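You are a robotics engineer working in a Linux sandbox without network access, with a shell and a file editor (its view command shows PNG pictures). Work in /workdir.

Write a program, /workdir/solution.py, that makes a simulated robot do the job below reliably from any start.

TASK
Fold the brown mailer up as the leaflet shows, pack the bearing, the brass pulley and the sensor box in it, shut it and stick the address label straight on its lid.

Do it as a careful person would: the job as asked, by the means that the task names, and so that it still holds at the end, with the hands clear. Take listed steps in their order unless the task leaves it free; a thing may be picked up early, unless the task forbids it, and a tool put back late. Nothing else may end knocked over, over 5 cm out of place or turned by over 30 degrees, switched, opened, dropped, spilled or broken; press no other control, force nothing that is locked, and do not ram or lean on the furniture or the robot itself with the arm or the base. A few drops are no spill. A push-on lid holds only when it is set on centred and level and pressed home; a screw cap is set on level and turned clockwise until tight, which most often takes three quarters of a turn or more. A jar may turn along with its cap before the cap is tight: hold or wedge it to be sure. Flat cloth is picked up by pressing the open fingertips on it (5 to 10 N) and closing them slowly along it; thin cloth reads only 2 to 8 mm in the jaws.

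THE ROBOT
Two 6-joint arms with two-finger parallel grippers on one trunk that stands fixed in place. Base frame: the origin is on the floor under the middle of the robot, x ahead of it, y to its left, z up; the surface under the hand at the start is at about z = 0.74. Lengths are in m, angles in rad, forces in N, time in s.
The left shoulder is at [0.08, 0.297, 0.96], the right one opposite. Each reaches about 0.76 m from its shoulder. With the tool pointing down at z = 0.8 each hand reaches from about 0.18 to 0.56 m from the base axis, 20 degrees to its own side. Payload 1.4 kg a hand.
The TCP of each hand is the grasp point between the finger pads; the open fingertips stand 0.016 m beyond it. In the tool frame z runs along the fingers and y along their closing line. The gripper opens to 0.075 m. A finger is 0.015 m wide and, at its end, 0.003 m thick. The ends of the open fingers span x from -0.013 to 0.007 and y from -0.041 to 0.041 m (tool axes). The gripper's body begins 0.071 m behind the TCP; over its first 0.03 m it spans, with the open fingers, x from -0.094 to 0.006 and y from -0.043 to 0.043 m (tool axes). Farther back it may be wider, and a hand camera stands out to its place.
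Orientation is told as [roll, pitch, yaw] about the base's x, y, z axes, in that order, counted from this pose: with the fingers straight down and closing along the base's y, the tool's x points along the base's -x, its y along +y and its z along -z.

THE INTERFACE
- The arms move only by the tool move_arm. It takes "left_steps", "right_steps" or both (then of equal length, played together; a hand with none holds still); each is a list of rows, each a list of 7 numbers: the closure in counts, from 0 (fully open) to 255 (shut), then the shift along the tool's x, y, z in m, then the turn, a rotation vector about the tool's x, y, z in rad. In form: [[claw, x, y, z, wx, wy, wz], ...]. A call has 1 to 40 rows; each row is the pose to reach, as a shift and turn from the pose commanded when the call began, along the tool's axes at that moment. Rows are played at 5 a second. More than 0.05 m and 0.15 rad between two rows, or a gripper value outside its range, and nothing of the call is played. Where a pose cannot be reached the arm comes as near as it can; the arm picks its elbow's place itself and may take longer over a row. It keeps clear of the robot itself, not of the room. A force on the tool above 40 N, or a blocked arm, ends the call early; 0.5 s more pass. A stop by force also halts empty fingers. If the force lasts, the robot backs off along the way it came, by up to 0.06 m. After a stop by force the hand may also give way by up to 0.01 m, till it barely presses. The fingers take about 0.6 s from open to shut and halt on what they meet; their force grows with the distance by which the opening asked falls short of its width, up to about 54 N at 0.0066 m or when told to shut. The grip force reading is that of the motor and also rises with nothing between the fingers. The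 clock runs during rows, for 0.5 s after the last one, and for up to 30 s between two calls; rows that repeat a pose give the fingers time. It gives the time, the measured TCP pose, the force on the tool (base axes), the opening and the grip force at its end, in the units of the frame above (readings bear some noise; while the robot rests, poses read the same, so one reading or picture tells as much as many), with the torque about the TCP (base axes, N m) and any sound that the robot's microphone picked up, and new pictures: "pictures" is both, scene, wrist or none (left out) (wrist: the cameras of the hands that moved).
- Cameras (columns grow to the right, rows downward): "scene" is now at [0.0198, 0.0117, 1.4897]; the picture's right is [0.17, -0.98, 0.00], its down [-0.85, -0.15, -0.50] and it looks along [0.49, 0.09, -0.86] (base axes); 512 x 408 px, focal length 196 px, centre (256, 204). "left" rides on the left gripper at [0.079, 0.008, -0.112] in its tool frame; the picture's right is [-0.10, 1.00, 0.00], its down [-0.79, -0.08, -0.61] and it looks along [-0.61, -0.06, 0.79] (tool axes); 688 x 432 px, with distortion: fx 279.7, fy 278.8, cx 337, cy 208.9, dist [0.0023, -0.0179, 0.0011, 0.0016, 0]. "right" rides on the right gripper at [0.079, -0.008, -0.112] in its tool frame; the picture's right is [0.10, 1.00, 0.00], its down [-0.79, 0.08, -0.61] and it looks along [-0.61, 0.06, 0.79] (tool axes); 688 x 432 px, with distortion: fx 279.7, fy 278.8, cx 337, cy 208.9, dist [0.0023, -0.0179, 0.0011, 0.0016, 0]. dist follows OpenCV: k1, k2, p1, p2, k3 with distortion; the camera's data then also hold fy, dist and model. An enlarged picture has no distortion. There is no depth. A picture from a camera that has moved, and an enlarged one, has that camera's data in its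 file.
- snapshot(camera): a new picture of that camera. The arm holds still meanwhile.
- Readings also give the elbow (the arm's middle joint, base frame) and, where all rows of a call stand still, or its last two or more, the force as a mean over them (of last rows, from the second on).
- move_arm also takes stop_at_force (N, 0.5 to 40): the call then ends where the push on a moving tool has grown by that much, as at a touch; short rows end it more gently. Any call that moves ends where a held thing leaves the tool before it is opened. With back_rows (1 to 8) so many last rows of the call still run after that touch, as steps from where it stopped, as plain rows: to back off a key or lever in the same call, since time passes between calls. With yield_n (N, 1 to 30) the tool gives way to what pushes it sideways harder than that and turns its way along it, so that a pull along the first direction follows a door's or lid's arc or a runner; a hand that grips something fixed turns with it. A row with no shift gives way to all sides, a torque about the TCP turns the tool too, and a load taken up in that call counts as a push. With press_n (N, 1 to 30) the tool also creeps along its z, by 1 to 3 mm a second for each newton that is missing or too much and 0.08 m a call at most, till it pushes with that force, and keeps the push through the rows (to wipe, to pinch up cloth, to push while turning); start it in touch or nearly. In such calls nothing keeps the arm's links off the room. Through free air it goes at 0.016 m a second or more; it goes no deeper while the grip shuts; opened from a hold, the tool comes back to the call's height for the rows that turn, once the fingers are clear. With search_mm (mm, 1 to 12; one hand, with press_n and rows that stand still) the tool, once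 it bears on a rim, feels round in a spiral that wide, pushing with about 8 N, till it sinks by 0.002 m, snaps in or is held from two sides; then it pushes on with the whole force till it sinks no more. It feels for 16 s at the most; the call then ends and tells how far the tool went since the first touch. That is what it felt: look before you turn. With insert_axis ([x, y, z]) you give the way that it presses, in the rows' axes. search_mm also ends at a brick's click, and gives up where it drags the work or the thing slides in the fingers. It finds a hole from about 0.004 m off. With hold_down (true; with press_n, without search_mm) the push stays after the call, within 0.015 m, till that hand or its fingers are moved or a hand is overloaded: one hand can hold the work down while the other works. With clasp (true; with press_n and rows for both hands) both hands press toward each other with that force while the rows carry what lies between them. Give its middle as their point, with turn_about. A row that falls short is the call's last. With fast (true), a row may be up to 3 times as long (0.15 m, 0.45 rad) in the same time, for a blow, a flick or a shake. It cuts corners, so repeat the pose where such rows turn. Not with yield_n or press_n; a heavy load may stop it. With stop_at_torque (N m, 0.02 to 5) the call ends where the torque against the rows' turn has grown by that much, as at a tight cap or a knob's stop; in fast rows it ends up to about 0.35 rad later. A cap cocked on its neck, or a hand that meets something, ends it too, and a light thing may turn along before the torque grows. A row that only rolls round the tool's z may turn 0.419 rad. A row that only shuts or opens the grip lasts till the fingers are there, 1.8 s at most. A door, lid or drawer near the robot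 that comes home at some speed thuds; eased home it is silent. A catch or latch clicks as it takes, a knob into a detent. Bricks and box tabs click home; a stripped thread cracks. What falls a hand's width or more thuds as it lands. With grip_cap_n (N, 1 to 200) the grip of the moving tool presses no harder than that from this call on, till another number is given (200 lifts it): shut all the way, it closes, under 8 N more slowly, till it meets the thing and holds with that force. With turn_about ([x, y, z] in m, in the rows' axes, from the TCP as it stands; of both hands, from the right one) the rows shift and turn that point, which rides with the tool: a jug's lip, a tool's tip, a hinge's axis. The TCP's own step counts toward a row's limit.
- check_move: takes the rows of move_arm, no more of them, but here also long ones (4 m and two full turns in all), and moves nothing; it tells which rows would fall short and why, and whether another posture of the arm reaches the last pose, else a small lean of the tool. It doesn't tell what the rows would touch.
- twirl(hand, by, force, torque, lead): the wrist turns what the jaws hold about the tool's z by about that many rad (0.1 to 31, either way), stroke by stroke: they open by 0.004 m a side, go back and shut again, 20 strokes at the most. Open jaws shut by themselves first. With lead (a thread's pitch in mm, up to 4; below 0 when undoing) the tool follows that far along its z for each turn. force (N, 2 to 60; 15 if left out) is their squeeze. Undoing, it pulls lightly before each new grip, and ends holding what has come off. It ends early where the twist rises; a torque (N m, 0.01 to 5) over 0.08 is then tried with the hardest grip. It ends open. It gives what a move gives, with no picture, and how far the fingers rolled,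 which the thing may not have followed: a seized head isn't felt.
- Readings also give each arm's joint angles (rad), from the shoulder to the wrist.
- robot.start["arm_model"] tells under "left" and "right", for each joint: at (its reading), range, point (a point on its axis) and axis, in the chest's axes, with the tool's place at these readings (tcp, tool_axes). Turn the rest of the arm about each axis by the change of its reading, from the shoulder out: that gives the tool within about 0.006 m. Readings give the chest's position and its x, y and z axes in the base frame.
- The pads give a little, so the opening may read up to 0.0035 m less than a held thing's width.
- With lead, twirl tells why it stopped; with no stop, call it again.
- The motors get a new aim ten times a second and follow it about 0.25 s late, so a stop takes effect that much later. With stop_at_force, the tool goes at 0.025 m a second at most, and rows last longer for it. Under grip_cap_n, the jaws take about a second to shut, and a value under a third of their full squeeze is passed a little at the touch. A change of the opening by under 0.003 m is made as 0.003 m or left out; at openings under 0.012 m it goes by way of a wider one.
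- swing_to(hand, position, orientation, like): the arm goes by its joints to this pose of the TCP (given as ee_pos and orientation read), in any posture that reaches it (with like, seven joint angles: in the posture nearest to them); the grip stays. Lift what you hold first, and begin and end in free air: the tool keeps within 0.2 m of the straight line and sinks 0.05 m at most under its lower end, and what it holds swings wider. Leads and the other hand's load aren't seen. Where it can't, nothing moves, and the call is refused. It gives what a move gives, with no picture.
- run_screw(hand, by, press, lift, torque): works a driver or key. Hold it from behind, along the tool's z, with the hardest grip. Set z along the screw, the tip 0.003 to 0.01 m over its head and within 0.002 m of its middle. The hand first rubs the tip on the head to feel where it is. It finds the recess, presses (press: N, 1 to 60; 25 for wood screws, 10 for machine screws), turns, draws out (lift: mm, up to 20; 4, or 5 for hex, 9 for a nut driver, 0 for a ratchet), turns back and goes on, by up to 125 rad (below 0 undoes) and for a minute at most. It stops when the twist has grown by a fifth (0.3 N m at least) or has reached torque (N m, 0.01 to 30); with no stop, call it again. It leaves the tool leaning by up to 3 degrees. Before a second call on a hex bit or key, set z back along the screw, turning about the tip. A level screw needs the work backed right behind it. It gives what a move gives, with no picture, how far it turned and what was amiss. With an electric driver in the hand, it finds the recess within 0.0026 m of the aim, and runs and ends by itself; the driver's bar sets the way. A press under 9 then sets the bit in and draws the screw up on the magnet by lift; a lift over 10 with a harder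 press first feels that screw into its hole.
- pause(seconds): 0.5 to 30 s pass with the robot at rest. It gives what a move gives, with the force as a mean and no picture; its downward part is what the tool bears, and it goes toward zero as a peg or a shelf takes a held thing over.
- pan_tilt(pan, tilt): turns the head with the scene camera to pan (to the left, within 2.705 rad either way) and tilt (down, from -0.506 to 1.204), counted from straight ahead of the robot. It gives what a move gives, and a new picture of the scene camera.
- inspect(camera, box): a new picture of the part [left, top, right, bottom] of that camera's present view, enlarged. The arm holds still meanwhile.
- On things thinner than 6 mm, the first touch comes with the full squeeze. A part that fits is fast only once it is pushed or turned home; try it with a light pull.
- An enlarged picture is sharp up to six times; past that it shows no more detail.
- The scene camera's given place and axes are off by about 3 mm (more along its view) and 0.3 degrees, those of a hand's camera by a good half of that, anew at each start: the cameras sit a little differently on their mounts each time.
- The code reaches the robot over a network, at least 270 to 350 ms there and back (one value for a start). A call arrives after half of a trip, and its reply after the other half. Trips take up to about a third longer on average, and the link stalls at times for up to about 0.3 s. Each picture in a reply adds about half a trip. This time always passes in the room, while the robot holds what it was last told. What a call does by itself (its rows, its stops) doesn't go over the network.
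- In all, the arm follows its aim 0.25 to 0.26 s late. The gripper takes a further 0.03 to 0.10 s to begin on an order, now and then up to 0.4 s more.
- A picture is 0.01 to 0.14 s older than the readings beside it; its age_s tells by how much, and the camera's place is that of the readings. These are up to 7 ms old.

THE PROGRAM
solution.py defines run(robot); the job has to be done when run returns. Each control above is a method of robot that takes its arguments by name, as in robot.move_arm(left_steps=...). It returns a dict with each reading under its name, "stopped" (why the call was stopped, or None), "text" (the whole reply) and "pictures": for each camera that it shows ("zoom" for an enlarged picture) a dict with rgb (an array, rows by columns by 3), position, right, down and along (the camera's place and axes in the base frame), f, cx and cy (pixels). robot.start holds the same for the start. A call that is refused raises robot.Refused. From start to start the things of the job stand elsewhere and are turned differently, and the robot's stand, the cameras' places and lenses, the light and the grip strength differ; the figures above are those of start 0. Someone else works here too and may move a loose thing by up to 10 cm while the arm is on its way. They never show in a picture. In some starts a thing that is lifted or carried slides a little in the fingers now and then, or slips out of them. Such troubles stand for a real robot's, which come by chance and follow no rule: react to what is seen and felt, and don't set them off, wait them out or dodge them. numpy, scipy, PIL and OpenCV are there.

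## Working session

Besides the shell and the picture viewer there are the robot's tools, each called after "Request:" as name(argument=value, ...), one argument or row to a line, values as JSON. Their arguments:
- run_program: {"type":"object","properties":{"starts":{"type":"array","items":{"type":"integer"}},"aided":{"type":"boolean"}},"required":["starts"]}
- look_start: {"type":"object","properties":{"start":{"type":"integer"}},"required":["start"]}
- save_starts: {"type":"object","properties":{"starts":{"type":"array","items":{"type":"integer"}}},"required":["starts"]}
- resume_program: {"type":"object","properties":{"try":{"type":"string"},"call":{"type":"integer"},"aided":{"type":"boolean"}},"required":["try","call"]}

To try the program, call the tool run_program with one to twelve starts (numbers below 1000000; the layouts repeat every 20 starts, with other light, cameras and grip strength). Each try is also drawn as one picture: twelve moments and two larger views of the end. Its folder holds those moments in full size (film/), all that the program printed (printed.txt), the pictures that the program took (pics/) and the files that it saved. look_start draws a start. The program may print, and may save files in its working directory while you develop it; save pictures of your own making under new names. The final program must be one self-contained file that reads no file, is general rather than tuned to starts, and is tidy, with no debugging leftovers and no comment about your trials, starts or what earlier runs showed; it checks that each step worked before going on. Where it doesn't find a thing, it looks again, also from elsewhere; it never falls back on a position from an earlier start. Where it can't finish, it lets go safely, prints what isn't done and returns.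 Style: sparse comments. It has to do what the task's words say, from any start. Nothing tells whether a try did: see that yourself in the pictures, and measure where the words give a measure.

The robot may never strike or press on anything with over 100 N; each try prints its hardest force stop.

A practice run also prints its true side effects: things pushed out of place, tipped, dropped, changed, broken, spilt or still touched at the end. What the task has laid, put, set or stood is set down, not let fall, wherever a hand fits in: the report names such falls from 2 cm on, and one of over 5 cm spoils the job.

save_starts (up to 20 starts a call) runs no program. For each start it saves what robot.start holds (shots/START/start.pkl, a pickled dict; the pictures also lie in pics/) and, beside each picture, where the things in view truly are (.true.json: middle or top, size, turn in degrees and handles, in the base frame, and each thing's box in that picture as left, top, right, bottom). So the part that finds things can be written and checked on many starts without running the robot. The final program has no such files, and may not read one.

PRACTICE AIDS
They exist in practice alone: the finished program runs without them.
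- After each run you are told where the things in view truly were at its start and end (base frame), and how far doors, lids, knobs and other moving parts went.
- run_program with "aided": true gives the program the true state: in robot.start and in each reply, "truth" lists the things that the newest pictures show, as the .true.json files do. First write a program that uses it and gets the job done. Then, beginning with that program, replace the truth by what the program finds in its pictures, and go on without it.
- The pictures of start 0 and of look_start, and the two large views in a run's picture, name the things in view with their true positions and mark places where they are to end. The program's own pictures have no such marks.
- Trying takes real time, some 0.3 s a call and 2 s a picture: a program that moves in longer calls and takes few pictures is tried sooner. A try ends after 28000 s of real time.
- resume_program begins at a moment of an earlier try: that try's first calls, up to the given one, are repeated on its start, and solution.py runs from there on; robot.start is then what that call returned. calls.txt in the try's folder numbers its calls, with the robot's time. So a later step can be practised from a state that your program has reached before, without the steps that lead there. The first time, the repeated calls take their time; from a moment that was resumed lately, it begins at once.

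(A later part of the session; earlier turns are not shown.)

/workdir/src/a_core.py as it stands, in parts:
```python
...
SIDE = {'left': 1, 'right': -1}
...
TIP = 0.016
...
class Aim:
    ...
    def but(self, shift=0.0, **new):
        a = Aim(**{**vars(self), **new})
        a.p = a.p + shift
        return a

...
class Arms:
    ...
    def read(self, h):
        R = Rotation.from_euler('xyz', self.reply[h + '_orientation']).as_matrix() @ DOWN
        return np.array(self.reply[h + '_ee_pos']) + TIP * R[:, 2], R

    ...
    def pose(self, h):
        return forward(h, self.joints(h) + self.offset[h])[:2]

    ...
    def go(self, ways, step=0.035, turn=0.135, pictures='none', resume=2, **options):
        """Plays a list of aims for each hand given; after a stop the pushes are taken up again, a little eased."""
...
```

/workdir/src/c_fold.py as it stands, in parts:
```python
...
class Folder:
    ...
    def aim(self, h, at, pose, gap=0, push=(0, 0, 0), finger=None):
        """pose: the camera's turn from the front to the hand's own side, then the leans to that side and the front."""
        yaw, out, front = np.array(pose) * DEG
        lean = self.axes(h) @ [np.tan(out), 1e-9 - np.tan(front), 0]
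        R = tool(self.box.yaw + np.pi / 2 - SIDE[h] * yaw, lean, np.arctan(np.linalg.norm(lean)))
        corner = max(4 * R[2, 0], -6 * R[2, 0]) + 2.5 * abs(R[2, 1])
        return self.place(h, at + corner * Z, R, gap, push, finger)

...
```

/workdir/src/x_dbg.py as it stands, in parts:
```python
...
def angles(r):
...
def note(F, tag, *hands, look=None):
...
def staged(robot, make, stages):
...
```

Request:
resume_program(
  try="057_start1",
  call=73,
  aided=true,
)

```text
start 1: the program ran to its end; ended at 235 s after 27 calls; force stops 0; side effects: spares box front is still touched; spares box right inner is still touched; picture: runs/058_start1/film.png
truly, at the start (base frame, m): brown mailer middle [0.371, -0.027, 0.741], turned -99.0 degrees; bearing middle [0.399, 0.262, 0.749], turned -117.0 degrees; brown mailer inside top [0.375, -0.028, 0.743], turned -99.0 degrees; brass pulley middle [0.486, 0.278, 0.753], turned -111.0 degrees; sensor box middle [0.547, 0.114, 0.753], turned 149.0 degrees; address label middle [0.46, -0.329, 0.815], turned -91.0 degrees; brown mailer right front ear middle [0.278, -0.121, 0.741], turned to -0.0 degrees (shut 90.0, open 0.0); brown mailer right outer wall middle [0.353, -0.141, 0.741], turned to -0.0 degrees (shut 90.0, open 0.0); brown mailer right wall top middle [0.348, -0.17, 0.741], turned to -0.0 degrees (shut 90.0, open 0.0); brown mailer front wall middle [0.294, -0.015, 0.741], turned to 0.0 degrees (shut 90.0, open 0.0); brown mailer right inner wall middle [0.343, -0.199, 0.741], turned to -0.0 degrees (shut 90.0, open 0.0); brown mailer right back ear middle [0.43, -0.145, 0.741], turned to 0.0 degrees (shut 90.0, open 0.0); brown mailer left front ear middle [0.313, 0.091,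 0.741], turned to -0.0 degrees (shut 90.0, open 0.0); brown mailer back wall middle [0.448, -0.04, 0.741], turned to -0.0 degrees (shut 90.0, open 0.0); brown mailer left inner wall middle [0.399, 0.144, 0.741], turned to -0.0 degrees (shut 90.0, open 0.0); brown mailer left wall top middle [0.394, 0.116, 0.741], turned to -0.0 degrees (shut 90.0, open 0.0)
truly, at the end (base frame, m): brown mailer middle [0.414, 0.03, 0.742], turned -89.0 degrees; brown mailer inside top [0.418, 0.03, 0.743], turned -89.0 degrees; brass pulley middle [0.486, 0.278, 0.753], turned -111.0 degrees; sensor box middle [0.561, 0.112, 0.753], turned 155.0 degrees; address label middle [0.46, -0.329, 0.815], turned -91.0 degrees; brown mailer right front ear middle [0.384, -0.056, 0.768], turned to 89.2 degrees (shut 90.0, open 0.0); brown mailer right outer wall middle [0.415, -0.059, 0.768], turned to 88.4 degrees (shut 90.0, open 0.0); brown mailer right inner wall middle [0.415, -0.045, 0.772], turned to 89.5 degrees (shut 90.0, open 0.0); brown mailer right wall top middle [0.415, -0.056, 0.796], turned to 73.9 degrees (shut 90.0, open 0.0); brown mailer left front ear middle [0.359, 0.137, 0.766], turned to -1.0 degrees (shut 90.0, open 0.0); brown mailer right back ear middle [0.445, -0.055, 0.768], turned to 89.3 degrees (shut 90.0, open 0.0); brown mailer front wall middle [0.36, 0.029, 0.768], turned to 85.8 degrees (shut 90.0, open 0.0); brown mailer left outer wall middle [0.412, 0.145, 0.742], turned to 0.6 degrees (shut 90.0, open 0.0); brown mailer left wall top middle [0.412, 0.175, 0.742], turned to 0.9 degrees (shut 90.0, open 0.0); brown mailer right lid wing middle [0.469, -0.065, 0.845], turned to 3.9 degrees (shut 90.0, open 0.0); brown mailer left back ear middle [0.471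, 0.137, 0.766], turned to -15.2 degrees (shut 90.0, open 0.0)
truly, parts that move: brown mailer right front ear turns from 90 (shut) to 0 (open) degrees: -0 at the start, -0 to 90.3 on the way, 89.2 at the end; brown mailer right outer wall turns from 90 (shut) to 0 (open) degrees: -0 at the start, -0 to 90.5 on the way, 88.4 at the end; brown mailer right wall top turns from 90 (shut) to 0 (open) degrees: -0 at the start, -0 to 98.5 on the way, 73.9 at the end; brown mailer front wall turns from 90 (shut) to 0 (open) degrees: 0 at the start, 0 to 85.9 on the way, 85.8 at the end; brown mailer right inner wall turns from 90 (shut) to 0 (open) degrees: -0 at the start, -0 to 91.2 on the way, 89.5 at the end; brown mailer right back ear turns from 90 (shut) to 0 (open) degrees: 0 at the start, 0 to 156.9 on the way, 89.3 at the end; brown mailer left front ear turns from 90 (shut) to 0 (open) degrees: -0 at the start, -1.1 to -0 on the way, -1 at the end; brown mailer back wall turns from 90 (shut) to 0 (open) degrees: -0 at the start, -0 to 91.9 on the way, 87.4 at the end
```

```bash
cd /workdir && ./lg 058
```

```text
## 058_start1
resumed again mismatch 0.0004 181.4 181.4
 75 [188] ear down: r [80 21 22] err [-5 -4 -6] gap 2 F [-3 4 6]
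 bw=91.9 fw=86 rbe=89 rfe=85 rlw=3.9 | [0.413, 0.03, 0.741] yaw -89.0 tilt 0 (L 92.9)
 78 [192] let go: r [83 -1 78] err [-2 2 -1] gap 30 F [-1 1 0]
 fw=86 lbe=-15 rbe=87 rfe=85 rlw=3.9 | [0.413, 0.029, 0.742] yaw -89.0 tilt 0 (bw 87.7) (L 88.9)
== after upright call 80 real 74
 82 [202] edge: r [162 -27 12] err [-4 0 -1] gap 70 F [ 4 0 -1] l [ 63 -59 27] err [ 5 0 -3] gap 3 F [ 1 -1 17]
 83 [205] top bent: r [ 77 -26 42] err [6 1 2] gap 70 F [0 1 0]
 fw=86 lbe=-15 rbe=87 rfe=86 riw=36 rlw=3.9 rwt=98 | [0.413, 0.03, 0.742] yaw -89.0 tilt 0 (bw 87.7) (L 88.9)
 85 [207] top free: r [130 -27 91] err [-1 0 0] gap 70 F [-2 2 -1]
 fw=86 lbe=-15 rbe=87 rfe=86 riw=16 rlw=3.9 rwt=50 | [0.413, 0.029, 0.742] yaw -89.0 tilt 0 (bw 87.7) (L 88.9)
== after top1 call 87 real 118
 89 [218] side up: r [ 58 -26 71] err [-3 -2 2] gap 75 F [ 4 -2 1]
 fw=86 lbe=-15 rbe=90 rfe=90 riw=16 rlw=3.9 row=90 rwt=50 | [0.414, 0.03, 0.742] yaw -89.0 tilt 0 (bw 87.7) (L 88.9)
== after side1 call 91 real 148
 92 [223] side down: r [ 67 -23 22] err [-5 -3 4] gap 36 F [ 2 -2 3]
 bw=87.4 fw=86 lbe=-15 rbe=90 rfe=90 riw=42 rlw=3.9 row=90 rwt=98 | [0.414, 0.03, 0.742] yaw -89.0 tilt 0 (L 88.9)
 94 [226] squeezed: r [ 76 -22 18] err [-9 -2 6] gap 20 F [ 3 -1 5]
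 bw=87.4 fw=86 lbe=-15 rbe=89 rfe=89 riw=73 rlw=3.9 row=89 rwt=90 | [0.414, 0.03, 0.741] yaw -89.0 tilt 0 (L 88.3)
== after down1 call 96 real 172
 97 [230] open: r [ 81 -21 18] err [-4 -1 6] gap 30 F [ 0 -1 1]
 bw=87.4 fw=86 lbe=-15 rbe=89 rfe=89 riw=91 rlw=3.9 row=88 rwt=72 | [0.414, 0.03, 0.742] yaw -89.0 tilt 0 (L 88.3)
== after open call 99 real 183
```

```bash
cd /workdir && ./wz 058 a 3 1.0 -6: && ls runs/058_start1/film
```

```text
00_165s.png
01_175s.png
02_175s.png
03_186s.png
04_188s.png
05_201s.png
06_201s.png
07_213s.png
08_226s.png
09_235s.png
10_235s.png
11_235s.png
```

View /tmp/m.png

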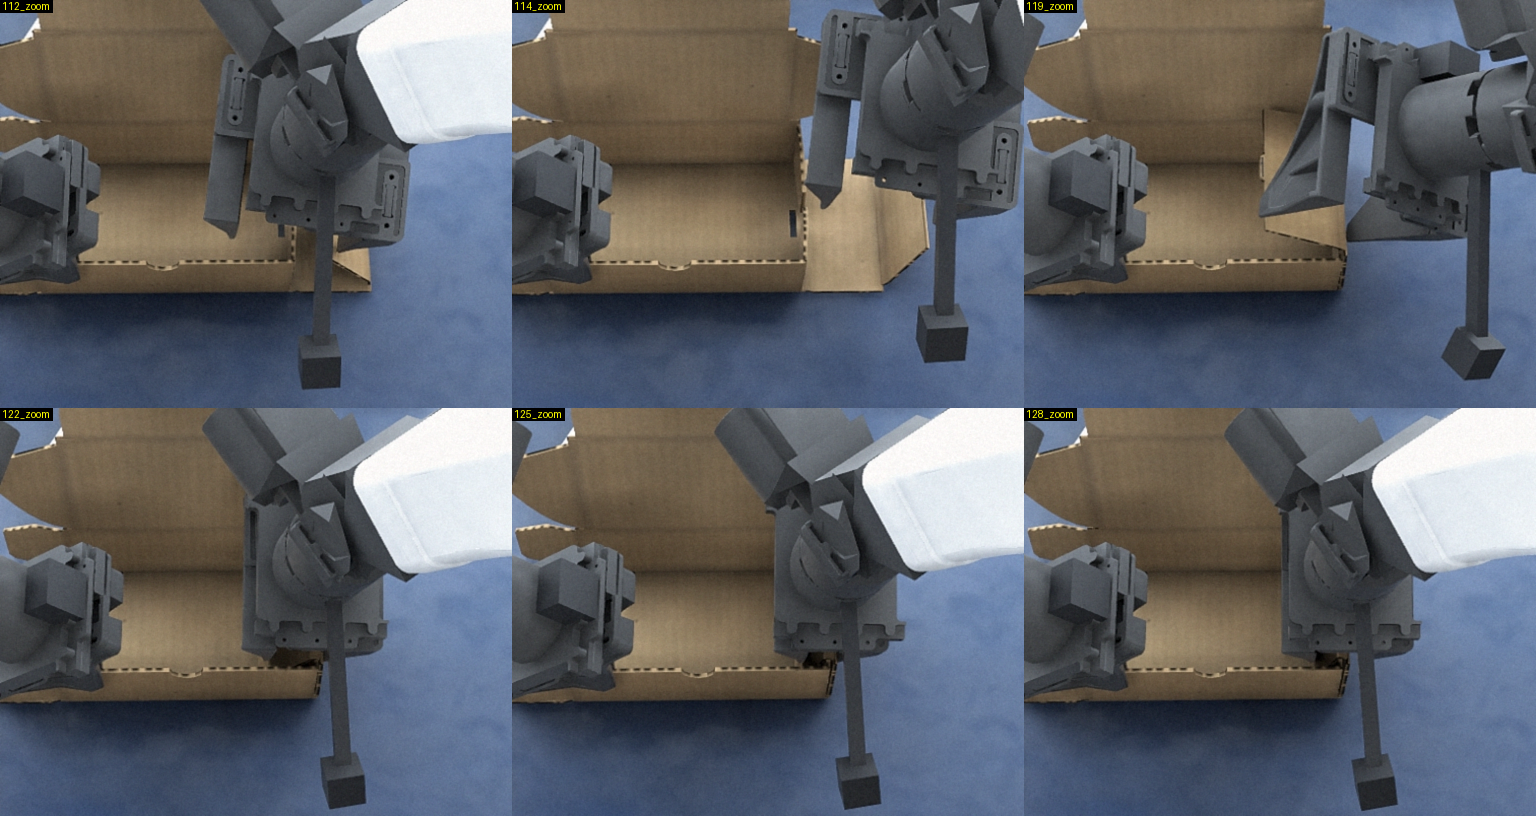

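View /workdir/runs/058_start1/film.png

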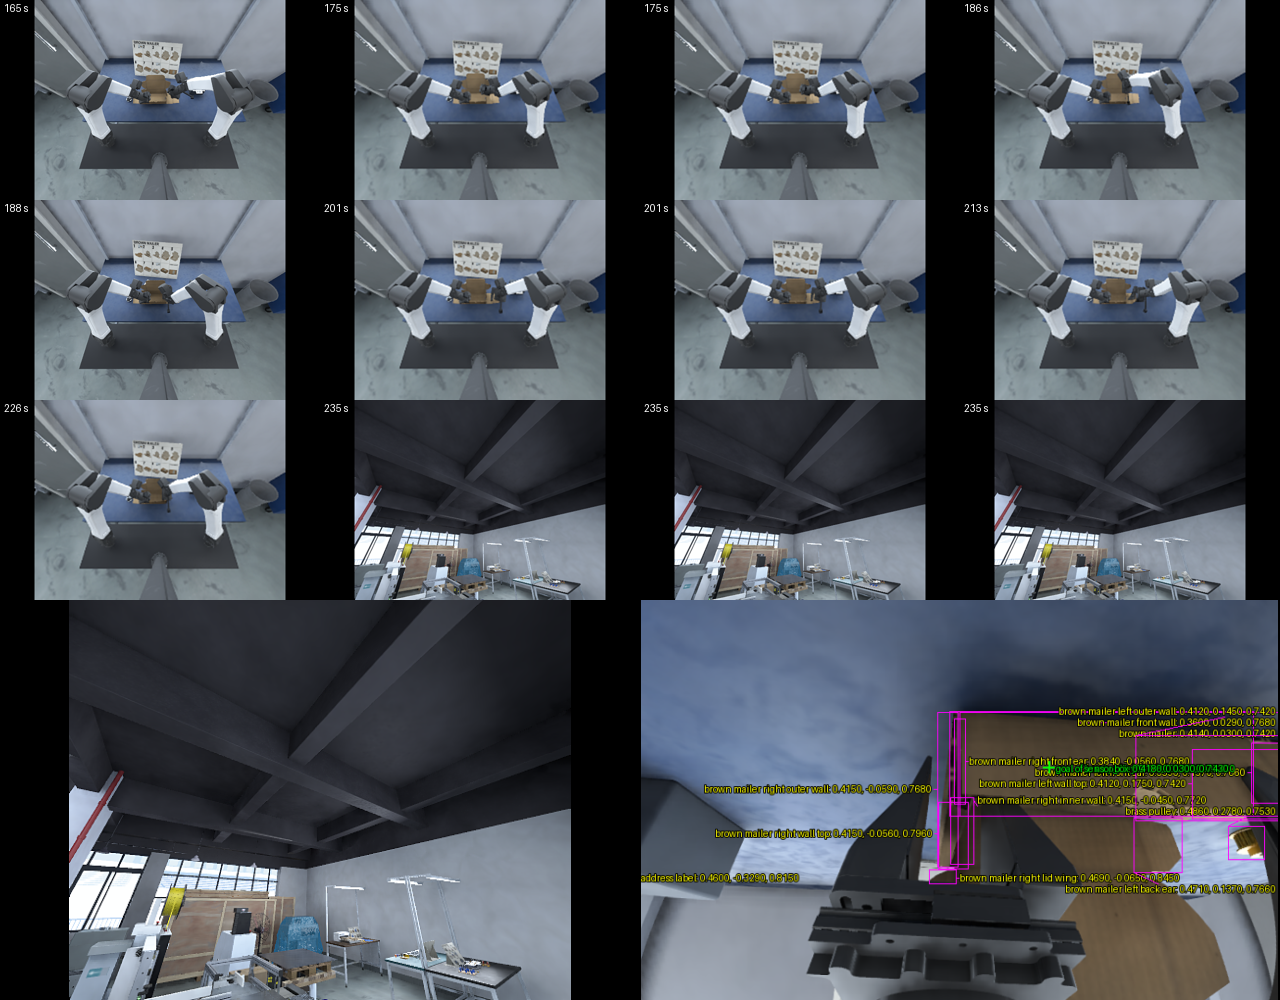

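```bash
cd /workdir && cat src/e6.py src/e7.py && cat src/b_see.py
```

```text
exec(open('/workdir/src/e5.py').read())


def test(F):
    A, h, o = F.arms, F.w, F.o
    hold = F.hold(o, 20, 20, (50, 42, -15), 24)
    A.go({h: [F.aside(h)], o: hold})
    V = [((90, 42, 13), 70, 10, 0), ((90, 42, 13), 70, 7, 0), ((90, 35, 9), 70, 8, 0), ((90, 35, 14), 75, 10, 0), ((90, 35, 14), 75, 6, 0),
         ((100, 35, 12), 75, 8, 0), ((80, 35, 14), 75, 8, 0), ((90, 42, 13), 70, 10, 3), ((90, 25, 12), 75, 8, 0), ((90, 42, 13), 70, 10, 0)]
    for k, (pose, gap, C, wait) in enumerate(V):
        fin, e, u = -Y, -105.7, 30 if pose[1] > 30 else 55
        at = lambda s, z, f, dn: F.aim(h, (u, e - s, z), pose, gap, (0, f, -dn), fin)
        if not A.go({h: F.land(h, (u, e - 11), pose, gap, fin)[1:]}):
            A.go({o: hold[3:]}); continue
        F.touched(h); p0 = A.pose(h)[0]
        way = [at(s, 0, f, 5) for s, f in ((10, 1), (10, 2), (8, 3), (4, 3.5), (0, 3.5), (0, 4.5), (0, 6), (0, (6 + C) / 2), (0, C))]
        way += way[-1:] * wait + [at(0, 0, C, d) for d in (3, 1, 0)]
        way += way[-1:] * wait + [at(0, z, C, -d) for z, d in ((1, 0.8), (3, 2), (5, 2))]
        A.go({h: way}); print(V[k], 'rise %.1f' % (F.rise[h] * 1000), 'moved', np.round(F.axes(h).T @ (A.pose(h)[0] - p0) * 1000, 1), 'F', np.round(F.axes(h).T @ A.force(h)), end='')
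        r = peek(A, F.box.at(0, -100), 30)
        F.box = Box(*truepose(r))
        A.go({h: [at(0, 2, 5, 0), at(0, 0, 2, 1), at(12, 5, 0, 0), at(12, 14, 0, 0), at(-8, 14, 0, 0), at(-8, 9, 0, 0), at(-8, 6, 0, 0), at(-8, 3, 0, 0), at(-8, 2, 0, 1), at(-8, 2, 0, 2), at(-8, 2, 0, 7), at(-8, 2, 0, 7), at(-8, 20, 0, 0)]})


def run(robot):
    staged(robot, make, [('cal', cal), ('test', test)])
exec(open('/workdir/src/e5.py').read())


def test(F):
    A = F.arms
    A.go({h: [PARK[h]] for h in HANDS})
    h = 'right'; out = []
    def ok(a):
        p, R = A.sent[h]; q, Q = A.command(h, a)
        row = [int(255 * (1 - a.gap / OPEN))] + (R.T @ (q - TIP * Q[:, 2] - p) + TIP * Z).tolist() + rotvec(R.T @ Q).tolist()
        t = A.robot.check_move(right_steps=[row])['text']
        return 'body' not in t, t
    A.offset[h] = np.zeros(6)
    A.go({h: [Aim([0.38, -0.15, 0.85], tool(1.0), 0.03)]})
    F.box = Box((0, 0), -np.pi / 2)
    for u, z, pose, gap in ((25, 0, (102, 42, 13), 70), (60, 5, (90, 36, 18), 0), (60, 5, (90, 0, 0), 0), (60, 5, (0, 0, 0), 0), (60, 50, (0, 0, 30), 0), (100, 55, (110, 40, 22), 0),
                         (200, 0, (0, 12, 18), 70), (200, 0, (90, 0, 0), 0), (0, 0, (45, 35, 25), 0), (60, 120, (0, 0, 30), 0), (320, 0, (0, 0, 0), 0), (-60, 0, (90, 0, 0), 0)):
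        lo, hi = 100, 400
        for _ in range(6):
            m = (lo + hi) / 2
            good, t = ok(F.aim(h, (u, m, z), pose, gap))
            lo, hi = (lo, m) if good else (m, hi)
        print((u, z, pose, gap, round(hi)), ',')


def run(robot):
    staged(robot, make, [('cal', cal), ('test', test)])


# ---------------------------------------------------------------- cameras

class View:
    """A picture and the camera that took it."""

    def __init__(self, picture):
        self.rgb = np.asarray(picture['rgb'])
        self.at = np.array(picture['position'], float)
        self.R = Rotation.from_matrix(np.column_stack([picture[k] for k in ('right', 'down', 'along')])).as_matrix()
        self.f = np.array([picture['f'], picture.get('fy') or picture['f']])
        self.c = np.array([picture['cx'], picture['cy']]) - 0.5
        self.dist = picture.get('dist')
        self.size = np.array(self.rgb.shape[1::-1])
        im = cv2.GaussianBlur(self.rgb.astype(np.float32), (0, 0), 0.7)
        self.brown = np.clip(8 * (im[..., 0] - im[..., 2]) / (im[..., 0] + im[..., 2] + 40), -1, 1)

    def pixel(self, P, at=None, R=None):
        v = (P - (self.at if at is None else at)) @ (self.R if R is None else R)
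        z = np.maximum(v[..., 2], 1e-3)
        x, y = v[..., 0] / z, v[..., 1] / z
        if self.dist is not None:
            k1, k2, p1, p2, k3 = self.dist
            r = np.minimum(x * x + y * y, 2.6)
            g = 1 + r * (k1 + r * (k2 + r * k3))
            x, y = x * g + 2 * p1 * x * y + p2 * (r + 2 * x * x), y * g + p1 * (r + 2 * y * y) + 2 * p2 * x * y
        return np.stack([x, y], -1) * self.f + self.c

    def inside(self, q, margin=0):
        return ((q > margin) & (q < self.size - 1 - margin)).all(-1)


def sample(image, q):
    m = np.clip(q, -1e4, 1e4).astype(np.float32).reshape(len(q), -1, 2)
    return cv2.remap(image, m, None, cv2.INTER_LINEAR).reshape(q.shape[:-1] + image.shape[2:])


def edge_pixels(view, P, T, N, at=None, R=None):
    """Edge points in the picture, with the picture's outward normal at each."""
    q = view.pixel(P, at, R)
    t = view.pixel(P + T * MM, at, R) - q
    n = np.stack([t[:, 1], -t[:, 0]], 1) / (np.linalg.norm(t, axis=1)[:, None] + 1e-9)
    return q, n * np.sign((n * (view.pixel(P + N * MM, at, R) - q)).sum(1))[:, None]


def seek_edges(view, q, n, reach):
    """Where card gives way to background along each normal."""
    d = np.arange(-reach - 2, reach + 2.01, 0.5)
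    s = sample(view.brown, q[:, None] + n[:, None] * d[None, :, None])
    sharp = np.maximum(s[:, 2:-6] - s[:, 6:-2], 0)
    k = (s[:, :-8] - s[:, 8:] + sharp).argmax(1)
    i, d = np.arange(len(k)), d[4:-4]
    found = (s[i, k] > 0.15) & (s[i, k + 8] < -0.15) & view.inside(q, reach + 3)
    w = sharp ** 2 * (abs(d[None] - d[k][:, None]) <= 2)
    return q + n * ((w * d).sum(1) / (w.sum(1) + 1e-9))[:, None], found


def robust_step(f, x, prior, scale):
    r = f(x)
    J = np.stack([(f(x + e * 1e-5) - r) / 1e-5 for e in np.eye(len(x))], 1)
    w = 1 / (1 + (r / scale) ** 2)
    H = J.T @ (J * w[:, None]) + np.diag(prior)
    return x - np.linalg.solve(H, J.T @ (w * r)), r, H


# ---------------------------------------------------------------- the blank

CARD = 2.6 * MM
HALF_OUTLINE = [(0, -95), (7.5, -98.5), (11.5, -105.7), (86, -105.7), (86, -103.6), (107.5, -102.3), (133.3, -87.5),
                (133.3, -59.5), (129.5, -55.2), (130, -53.7), (143, -53.7), (143, -49.5), (200.5, -46.2),
                (200.5, -11), (200.5, 11), (200.5, 46.2), (143, 49.3), (143, 53.5), (130, 53.5), (129.5, 55.2),
                (133.3, 59.5), (133.3, 87.5), (107.5, 102), (86, 103.3), (80.5, 107.5), (92.8, 112.9),
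                (100.8, 119.5), (110.5, 131.5), (122, 150.9), (122, 183), (79, 199), (78.3, 205.3), (73, 206.5),
                (73, 231), (71.2, 239.5), (65.7, 247.4), (58, 251.7), (50, 253.2), (0, 253.2)]
OUTLINE = np.array(HALF_OUTLINE + [(-u, v) for u, v in HALF_OUTLINE[-2:0:-1]]) * MM


class Box:
    """The mailer's place: u runs to its right, v toward its lid, from the middle of its base."""

    def __init__(self, centre, yaw):
        self.centre, self.yaw = np.array([centre[0], centre[1], TABLE]), yaw
        self.R = rot(Z * yaw)
        self.u, self.v = self.R[:, 0], self.R[:, 1]

    def at(self, u, v, z=0.0):
        return self.centre + self.R @ np.array([u, v, z]) * MM


def flat_edges(box, step=0.006):
    P, T = [], []
    for a, b in zip(OUTLINE, np.roll(OUTLINE, -1, 0)):
        length = np.linalg.norm(b - a)
        if length > 0.009 and not (abs(a[0]) > 0.2 and max(abs(a[1]), abs(b[1])) < 0.012):
            n = max(1, int(length / step))
            t = (b - a) / length
            P += [[*(a + t * (0.003 + (length - 0.006) * (k + 0.5) / n)), 0.0024] for k in range(n)]
            T += [[*t, 0]] * n
    T = np.array(T) @ box.R.T
    return box.centre + np.array(P) @ box.R.T, T, np.cross(T, Z)


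def place_camera(view, box, span=7):
    """The camera's true place, from the outline of the flat blank."""
    P, T, N = flat_edges(box)

    def match(R):
        q, n = edge_pixels(view, P, T, N, R=R)
        return (sample(view.brown, q - 5 * n) - sample(view.brown, q + 5 * n)).sum()

    turns = np.arange(-span, span + 0.1)
    R = max((view.R @ rot(np.array([a, b, c]) * DEG) for a in turns for b in turns for c in (-3, 0, 3)), key=match)
    x = np.zeros(6)
    for reach in (12, 10, 8, 6, 4, 3, 3):
        q, n = edge_pixels(view, P, T, N, view.at + x[:3], rot(x[3:]) @ R)
        seen, ok = seek_edges(view, q, n, reach)
        if ok.sum() < 25:
            return None

        def miss(x):
            return ((view.pixel(P[ok], view.at + x[:3], rot(x[3:]) @ R) - seen[ok]) * n[ok]).sum(1)

        for _ in range(3):
            x, r, H = robust_step(miss, x, [1e3] * 3 + [10] * 3, reach / 5)
    if np.median(abs(r)) > 0.45:
        return None
    return view.at + x[:3], rot(x[3:]) @ R, np.linalg.inv(H)


class Calibration:
    """Fits one arm's joint errors and its camera's seat to the places found for that camera."""

    def __init__(self, h):
        self.h, self.shots, self.x = h, [], np.zeros(12)

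    def camera(self, q, place, axes, x):
        p, R = forward(self.h, q + x[:6])[:2]
        return p + R @ (place + x[6:9]), R @ rot(x[9:]) @ axes

    def mount(self, arms, view):
        p, R = arms.read(self.h)
        return arms.joints(self.h), R.T @ (view.at - p), R.T @ view.R

    def correct(self, arms, view):
        view.at, view.R = self.camera(*self.mount(arms, view), self.x)
        return view

    def add(self, arms, view, box):
        mount = self.mount(arms, view)
        fit = place_camera(self.correct(arms, view), box, 3 if self.shots else 7)
        if fit is None:
            return False
        spread = fit[2] * 0.1 + np.diag([0.001 ** 2] * 3 + [0.0035 ** 2] * 3)
        self.shots.append((mount, fit[0], fit[1], np.linalg.cholesky(np.linalg.inv(spread)).T))

        def miss(x):
            out = [x / ([0.05] * 6 + [0.0015] * 3 + [0.003] * 3)]
            for m, at, R, weight in self.shots:
                p, Q = self.camera(*m, x)
                out.append(weight @ np.r_[p - at, rotvec(Q @ R.T)])
            return np.concatenate(out)

        self.x = least_squares(miss, self.x, loss='soft_l1', f_scale=2.0).x
        arms.offset[self.h] = self.x[:6].copy()
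        return True
```

```bash
cd /workdir && cat >> src/x_dbg.py <<'EOF'


def hpeek(F, cam, P, half=80, tag=''):
    A = F.arms
    p, R = A.pose(cam); s = SIDE[cam]
    at = p + R @ (np.array([0.079, 0.008 * s, -0.112 - TIP]))
    M = R @ np.array([[-0.10 * s, 1, 0], [-0.79, -0.08 * s, -0.61], [-0.61, -0.06 * s, 0.79]]).T
    d = M.T @ (P - at); c = np.array([337, 209]) + 279 * d[:2] / d[2]
    b = half * 432 / 688
    c = np.clip(c, [half, b], [688 - half, 432 - b])
    r = A.robot.inspect(camera=cam, box=[int(c[0] - half), int(c[1] - b), int(c[0] + half), int(c[1] + b)])
    print('   ', tag, angles(r))
    return r
EOF
cat > src/e8.py <<'EOF'
exec(open('/workdir/src/e5.py').read())


def test(F):
    A, h, o = F.arms, F.w, F.o
    look = lambda tag: (F.note(tag, h), hpeek(F, o, F.box.at(80, 0, 25), 75))
    look('as is')
    last = A.aim[h].but(push=0 * Z)
    for k in range(3):
        A.go({h: [last.but(gap=0.03)] * 4}); look('open')
        A.go({h: [last.but(gap=0)] * 6}); look('shut')


def run(robot):
    staged(robot, make, [('down1', None), ('test', test)])
EOF
./mk e8
```

```text
ot callable
```

Request:
resume_program(
  try="058_start1",
  call=96,
  aided=true,
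)

```text
start 1: the program ran to its end; ended at 249 s after 15 calls; force stops 0; side effects: spares box front is still touched; spares box right side is still touched; spares box right inner is still touched; picture: runs/059_start1/film.png
truly, at the start (base frame, m): brown mailer middle [0.371, -0.027, 0.741], turned -99.0 degrees; bearing middle [0.399, 0.262, 0.749], turned -117.0 degrees; brown mailer inside top [0.375, -0.028, 0.743], turned -99.0 degrees; brass pulley middle [0.486, 0.278, 0.753], turned -111.0 degrees; sensor box middle [0.547, 0.114, 0.753], turned 149.0 degrees; address label middle [0.46, -0.329, 0.815], turned -91.0 degrees; brown mailer right front ear middle [0.278, -0.121, 0.741], turned to -0.0 degrees (shut 90.0, open 0.0); brown mailer right outer wall middle [0.353, -0.141, 0.741], turned to -0.0 degrees (shut 90.0, open 0.0); brown mailer right wall top middle [0.348, -0.17, 0.741], turned to -0.0 degrees (shut 90.0, open 0.0); brown mailer front wall middle [0.294, -0.015, 0.741], turned to 0.0 degrees (shut 90.0, open 0.0); brown mailer right inner wall middle [0.343, -0.199, 0.741], turned to -0.0 degrees (shut 90.0, open 0.0); brown mailer right back ear middle [0.43, -0.145, 0.741], turned to 0.0 degrees (shut 90.0, open 0.0); brown mailer left front ear middle [0.313, 0.091, 0.741], turned to -0.0 degrees (shut 90.0, open 0.0); brown mailer back wall middle [0.448, -0.04, 0.741], turned to -0.0 degrees (shut 90.0, open 0.0); brown mailer left inner wall middle [0.399, 0.144, 0.741], turned to -0.0 degrees (shut 90.0, open 0.0); brown mailer left wall top middle [0.394, 0.116, 0.741], turned to -0.0 degrees (shut 90.0, open 0.0)
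truly, at the end (base frame, m): brown mailer middle [0.414, 0.029, 0.742], turned -90.0 degrees; brown mailer inside top [0.418, 0.029, 0.743], turned -90.0 degrees; brass pulley middle [0.486, 0.278, 0.753], turned -111.0 degrees; sensor box middle [0.561, 0.112, 0.753], turned 155.0 degrees; address label middle [0.46, -0.329, 0.815], turned -91.0 degrees; brown mailer right front ear middle [0.383, -0.056, 0.768], turned to 89.6 degrees (shut 90.0, open 0.0); brown mailer right inner wall middle [0.415, -0.053, 0.771], turned to 113.4 degrees (shut 90.0, open 0.0); brown mailer right outer wall middle [0.415, -0.059, 0.768], turned to 90.1 degrees (shut 90.0, open 0.0); brown mailer right wall top middle [0.415, -0.056, 0.796], turned to 66.6 degrees (shut 90.0, open 0.0); brown mailer left front ear middle [0.359, 0.136, 0.766], turned to -1.0 degrees (shut 90.0, open 0.0); brown mailer right back ear middle [0.445, -0.056, 0.768], turned to 89.6 degrees (shut 90.0, open 0.0); brown mailer front wall middle [0.36, 0.028, 0.768], turned to 85.6 degrees (shut 90.0, open 0.0); brown mailer left outer wall middle [0.413, 0.144, 0.742], turned to 0.6 degrees (shut 90.0, open 0.0); brown mailer left wall top middle [0.413, 0.174, 0.742], turned to 0.9 degrees (shut 90.0, open 0.0); brown mailer right lid wing middle [0.469, -0.067, 0.845], turned to 3.9 degrees (shut 90.0, open 0.0); brown mailer back wall middle [0.467, 0.029, 0.768], turned to 87.1 degrees (shut 90.0, open 0.0)
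truly, parts that move: brown mailer right front ear turns from 90 (shut) to 0 (open) degrees: -0 at the start, -0 to 90.3 on the way, 89.6 at the end; brown mailer right outer wall turns from 90 (shut) to 0 (open) degrees: -0 at the start, -0 to 90.5 on the way, 90.1 at the end; brown mailer right wall top turns from 90 (shut) to 0 (open) degrees: -0 at the start, -0 to 98.5 on the way, 66.6 at the end; brown mailer front wall turns from 90 (shut) to 0 (open) degrees: 0 at the start, 0 to 85.9 on the way, 85.6 at the end; brown mailer right inner wall turns from 90 (shut) to 0 (open) degrees: -0 at the start, -0 to 113.4 on the way, 113.4 at the end; brown mailer right back ear turns from 90 (shut) to 0 (open) degrees: 0 at the start, 0 to 90.4 on the way, 89.6 at the end; brown mailer left front ear turns from 90 (shut) to 0 (open) degrees: -0 at the start, -1.1 to -0 on the way, -1 at the end; brown mailer back wall turns from 90 (shut) to 0 (open) degrees: -0 at the start, -0 to 91.9 on the way, 87.1 at the end
```

```bash
cd /workdir && ./lg 059; ./wz 059 w 3 0.75 -7:
```

```text
## 059_start1
resumed down1 mismatch 0.0004 227.9 227.9
 96 [228] as is: r [ 76 -22 17] err [-9 -2 5] gap 18 F [ 3 -1 6]
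 fw=86 rbe=89 rfe=89 riw=82 rlw=3.9 row=89 rwt=83 | [0.414, 0.03, 0.741] yaw -89.0 tilt 0 (bw 87.7) (L 88.3)
 98 [230] open: r [ 81 -20 18] err [-4 0 5] gap 30 F [-1 -1 1]
 fw=86 rbe=89 rfe=89 riw=90 rlw=3.9 row=88 rwt=73 | [0.414, 0.03, 0.742] yaw -89.0 tilt 0 (bw 87.1) (L 88.3)
100 [233] shut: r [ 82 -20 18] err [-3 0 6] gap 9 F [-1 -1 2]
 fw=86 rbe=90 rfe=90 riw=112 rlw=3.9 row=90 rwt=68 | [0.414, 0.029, 0.742] yaw -89.0 tilt 0 (bw 87.7) (L 88.3)
102 [236] open: r [ 82 -20 18] err [-3 0 6] gap 30 F [0 0 2]
 fw=86 rbe=89 rfe=89 riw=95 rlw=3.9 row=89 rwt=70 | [0.414, 0.029, 0.742] yaw -89.0 tilt 0 (bw 87.1) (L 88.3)
104 [238] shut: r [ 82 -20 16] err [-3 0 4] gap 8 F [-1 -1 2]
 fw=86 rbe=90 rfe=90 riw=112 rlw=3.9 row=90 rwt=68 | [0.414, 0.029, 0.742] yaw -89.0 tilt 0 (bw 87.1) (L 88.3)
106 [241] open: r [ 82 -20 16] err [-3 0 3] gap 31 F [1 0 0]
 fw=86 rbe=89 rfe=89 riw=96 rlw=3.9 row=89 rwt=70 | [0.414, 0.029, 0.742] yaw -89.0 tilt 0 (bw 87.1) (L 88.3)
108 [244] shut: r [ 83 -20 15] err [-2 0 3] gap 8 F [-2 0 2]
 fw=86 rbe=90 rfe=90 riw=113 rlw=3.9 row=90 rwt=66 | [0.414, 0.029, 0.742] yaw -90.0 tilt 0 (bw 87.1) (L 88.3)
== after test call 110 real 236
```

View /tmp/m.png

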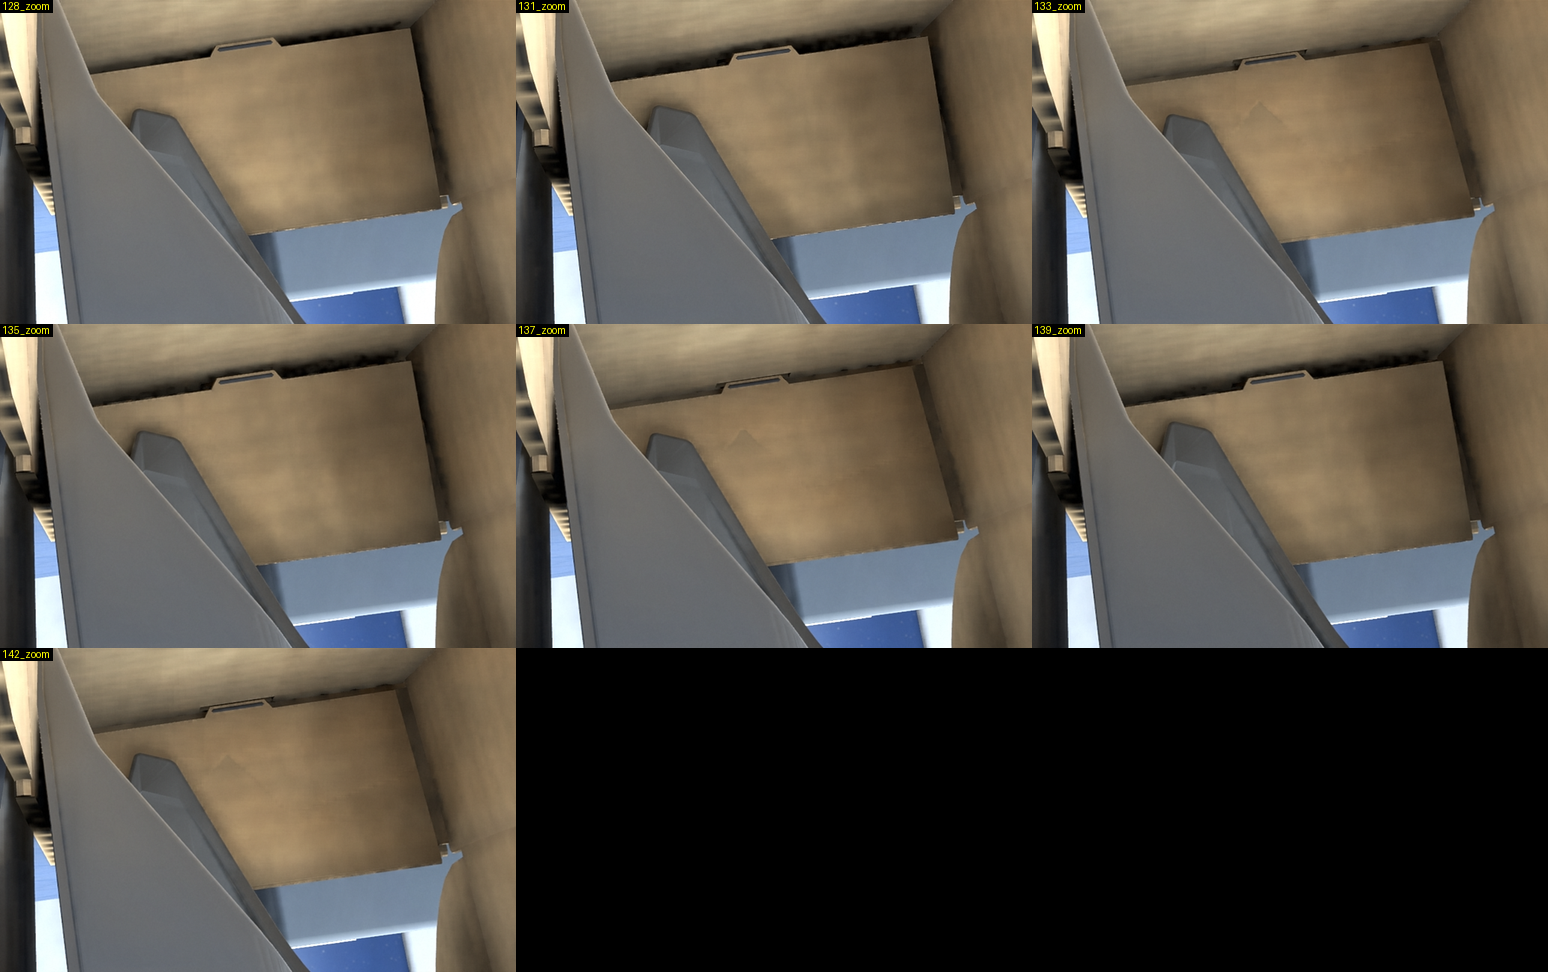

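```bash
cd /workdir && cat > src/e8.py <<'EOF'
exec(open('/workdir/src/e5.py').read())


def test(F):
    A, h, o = F.arms, F.w, F.o
    def look(tag):
        F.note(tag, h); r = hpeek(F, o, F.box.at(80, 0, 25), 75)
        return {t['name']: t.get('now') for t in r['truth']}.get('brown mailer right wall top', 0)
    at = lambda z, out, gap=0, down=0, tw=0, u=85: F.aim(h, (u, -20, z), (0, out, 22), gap, (0, 0, -down)).but(twist=-tw * F.box.v)
    A.go({h: [at(24, 0, 30)] * 4})
    A.go({h: [at(24, 0)] * 6}, grip_cap_n=200); look('shut')
    A.go({h: [at(24, -4, 0, 4, 0.4, 86), at(24, -8, 0, 8, 0.8, 87), at(24, -8, 0, 8, 0.8, 87)]}); look('roll 8')
    A.go({h: [at(24, -12, 0, 10, 1.2, 88)] * 3}); look('roll 12')
    A.go({h: [at(24, -14, 0, 10, 1.6, 88)] * 3}); look('roll 14')
    A.go({h: [at(24, 0, 0, 8)] * 3}); look('back')
    A.go({h: [at(24, 0, 30)] * 4})
    if look('open') > 78: return
    A.go({h: [at(28, 0, 30)] * 2 + [at(28, 0)] * 8}, grip_cap_n=18); look('weak')
    A.go({h: [at(24, 0, 0, 10), at(20, 0, 0, 20), at(16, 0, 0, 24), at(16, 0, 0, 24)]}); look('press')
    A.go({h: [at(16, 0), at(16, 0, 30)] + [at(16, 0, 30)] * 3}); look('open')


def run(robot):
    staged(robot, make, [('down1', lambda F: 0), ('test', test)])
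EOF
./mk e8
```

```text
all 0 real 0
Traceback (most recent call last):
  File "/workdir/solution.py", line 832, in staged
    staged_(robot, make, stages)
    ~~~~~~~^^^^^^^^^^^^^^^^^^^^^
  File "/workdir/solution.py", line 861, in staged_
    fn(F)
    ~~^^^
  File "/workdir/solution.py", line 889, in test
    A, h, o = F.arms, F.w, F.o
                      ^^^
AttributeError: 'Folder' object has no attribute 'w'
```

Request:
resume_program(
  try="058_start1",
  call=96,
  aided=true,
)

```text
start 1: the program ran to its end; ended at 261 s after 21 calls; force stops 0; side effects: spares box front is still touched; picture: runs/060_start1/film.png
truly, at the start (base frame, m): brown mailer middle [0.371, -0.027, 0.741], turned -99.0 degrees; bearing middle [0.399, 0.262, 0.749], turned -117.0 degrees; brown mailer inside top [0.375, -0.028, 0.743], turned -99.0 degrees; brass pulley middle [0.486, 0.278, 0.753], turned -111.0 degrees; sensor box middle [0.547, 0.114, 0.753], turned 149.0 degrees; address label middle [0.46, -0.329, 0.815], turned -91.0 degrees; brown mailer right front ear middle [0.278, -0.121, 0.741], turned to -0.0 degrees (shut 90.0, open 0.0); brown mailer right outer wall middle [0.353, -0.141, 0.741], turned to -0.0 degrees (shut 90.0, open 0.0); brown mailer right wall top middle [0.348, -0.17, 0.741], turned to -0.0 degrees (shut 90.0, open 0.0); brown mailer front wall middle [0.294, -0.015, 0.741], turned to 0.0 degrees (shut 90.0, open 0.0); brown mailer right inner wall middle [0.343, -0.199, 0.741], turned to -0.0 degrees (shut 90.0, open 0.0); brown mailer right back ear middle [0.43, -0.145, 0.741], turned to 0.0 degrees (shut 90.0, open 0.0); brown mailer left front ear middle [0.313, 0.091, 0.741], turned to -0.0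 degrees (shut 90.0, open 0.0); brown mailer back wall middle [0.448, -0.04, 0.741], turned to -0.0 degrees (shut 90.0, open 0.0); brown mailer left inner wall middle [0.399, 0.144, 0.741], turned to -0.0 degrees (shut 90.0, open 0.0); brown mailer left wall top middle [0.394, 0.116, 0.741], turned to -0.0 degrees (shut 90.0, open 0.0)
truly, at the end (base frame, m): brown mailer middle [0.413, 0.029, 0.743], turned -90.0 degrees; brown mailer inside top [0.417, 0.029, 0.744], turned -90.0 degrees; brass pulley middle [0.486, 0.278, 0.753], turned -111.0 degrees; sensor box middle [0.561, 0.112, 0.753], turned 155.0 degrees; address label middle [0.46, -0.329, 0.815], turned -91.0 degrees; brown mailer right front ear middle [0.383, -0.056, 0.768], turned to 89.4 degrees (shut 90.0, open 0.0); brown mailer right inner wall middle [0.413, -0.052, 0.771], turned to 94.8 degrees (shut 90.0, open 0.0); brown mailer right outer wall middle [0.413, -0.059, 0.769], turned to 89.5 degrees (shut 90.0, open 0.0); brown mailer right wall top middle [0.412, -0.056, 0.796], turned to 84.4 degrees (shut 90.0, open 0.0); brown mailer left front ear middle [0.359, 0.136, 0.766], turned to -1.0 degrees (shut 90.0, open 0.0); brown mailer right back ear middle [0.443, -0.056, 0.769], turned to 89.4 degrees (shut 90.0, open 0.0); brown mailer front wall middle [0.36, 0.029, 0.768], turned to 87.5 degrees (shut 90.0, open 0.0); brown mailer left outer wall middle [0.412, 0.144, 0.743], turned to 0.6 degrees (shut 90.0, open 0.0); brown mailer left wall top middle [0.412, 0.174, 0.743], turned to 0.9 degrees (shut 90.0, open 0.0); brown mailer right lid wing middle [0.463, -0.067, 0.848], turned to 3.9 degrees (shut 90.0, open 0.0); brown mailer left back ear middle [0.47, 0.136, 0.769],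 turned to -15.2 degrees (shut 90.0, open 0.0)
truly, parts that move: brown mailer right front ear turns from 90 (shut) to 0 (open) degrees: -0 at the start, -0 to 90 on the way, 89.4 at the end; brown mailer right outer wall turns from 90 (shut) to 0 (open) degrees: -0 at the start, -0 to 90.5 on the way, 89.5 at the end; brown mailer right wall top turns from 90 (shut) to 0 (open) degrees: -0 at the start, -0 to 87.3 on the way, 84.4 at the end; brown mailer front wall turns from 90 (shut) to 0 (open) degrees: 0 at the start, 0 to 87.5 on the way, 87.5 at the end; brown mailer right inner wall turns from 90 (shut) to 0 (open) degrees: -0 at the start, -0 to 111.1 on the way, 94.8 at the end; brown mailer right back ear turns from 90 (shut) to 0 (open) degrees: 0 at the start, 0 to 90 on the way, 89.4 at the end; brown mailer left front ear turns from 90 (shut) to 0 (open) degrees: -0 at the start, -1.1 to -0 on the way, -1 at the end; brown mailer back wall turns from 90 (shut) to 0 (open) degrees: -0 at the start, -0 to -0 on the way, -0 at the end
```

```bash
cd /workdir && ./lg 060
```

```text
## 060_start1
resumed down1 mismatch 0.0004 227.9 227.9
 98 [232] shut: r [ 82 -21 23] err [-3 -1 -1] gap 9 F [-3 1 1]
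 fw=86 rbe=90 rfe=90 riw=111 rlw=3.9 row=90 rwt=69 | [0.414, 0.03, 0.742] yaw -89.0 tilt 0 (bw 87.7) (L 88.9)
100 [234] roll 8: r [ 83 -26 20] err [-4 -6 -3] gap 10 F [3 1 8]
 fw=86 rbe=90 rfe=90 riw=105 rlw=3.9 row=90 rwt=76 | [0.413, 0.029, 0.741] yaw -90.0 tilt 0 (bw 87.1) (L 88.3)
102 [236] roll 12: r [ 85 -27 19] err [-3 -7 -4] gap 12 F [ 1 -2 10] CLICK
 fw=86 rbe=90 rfe=90 riw=98 rlw=3.9 row=90 rwt=83 | [0.413, 0.029, 0.741] yaw -90.0 tilt 0 (bw 87.1) (L 88.3)
104 [238] roll 14: r [ 86 -27 19] err [-2 -7 -5] gap 13 F [ 2 -3 9]
 fw=86 rbe=90 rfe=90 riw=93 rlw=3.9 row=90 rwt=87 | [0.413, 0.029, 0.742] yaw -90.0 tilt 0 (bw 87.7) (L 88.3)
106 [241] back: r [ 82 -23 21] err [-3 -3 -2] gap 8 F [-3 1 9]
 fw=86 rbe=90 rfe=90 riw=109 rlw=3.9 row=90 rwt=71 | [0.413, 0.029, 0.742] yaw -90.0 tilt 1 (bw 88.3) (L 88.9)
108 [243] open: r [ 81 -23 22] err [-4 -3 -1] gap 30 F [-1 0 0]
 fw=86 rbe=89 rfe=89 riw=91 rlw=3.9 row=88 rwt=72 | [0.413, 0.029, 0.742] yaw -90.0 tilt 0 (bw 87.7) (L 88.3)
110 [249] weak: r [ 82 -21 26] err [-3 -1 -1] gap 9 F [ 0 1 -1]
 fw=86 rbe=90 rfe=90 riw=110 rlw=3.9 row=90 rwt=70 | [0.413, 0.029, 0.742] yaw -90.0 tilt 0 (bw 87.1) (L 88.3)
112 [251] press: r [ 86 -29 14] err [ 1 -9 -1] gap 9 F [-2 -1 26] CLICK
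 fw=86 rbe=89 rfe=89 riw=96 rlw=3.9 row=90 rwt=85 | [0.413, 0.029, 0.741] yaw -90.0 tilt 0 (bw 87.7) (L 88.3)
114 [255] open: r [ 84 -21 23] err [-1 -1 8] gap 30 F [ 1 -3 2]
 fw=87 rbe=89 rfe=89 riw=95 rlw=3.9 row=90 rwt=84 | [0.413, 0.029, 0.743] yaw -90.0 tilt 1 (bw 89.4) (L 90.6)
== after test call 116 real 123
```

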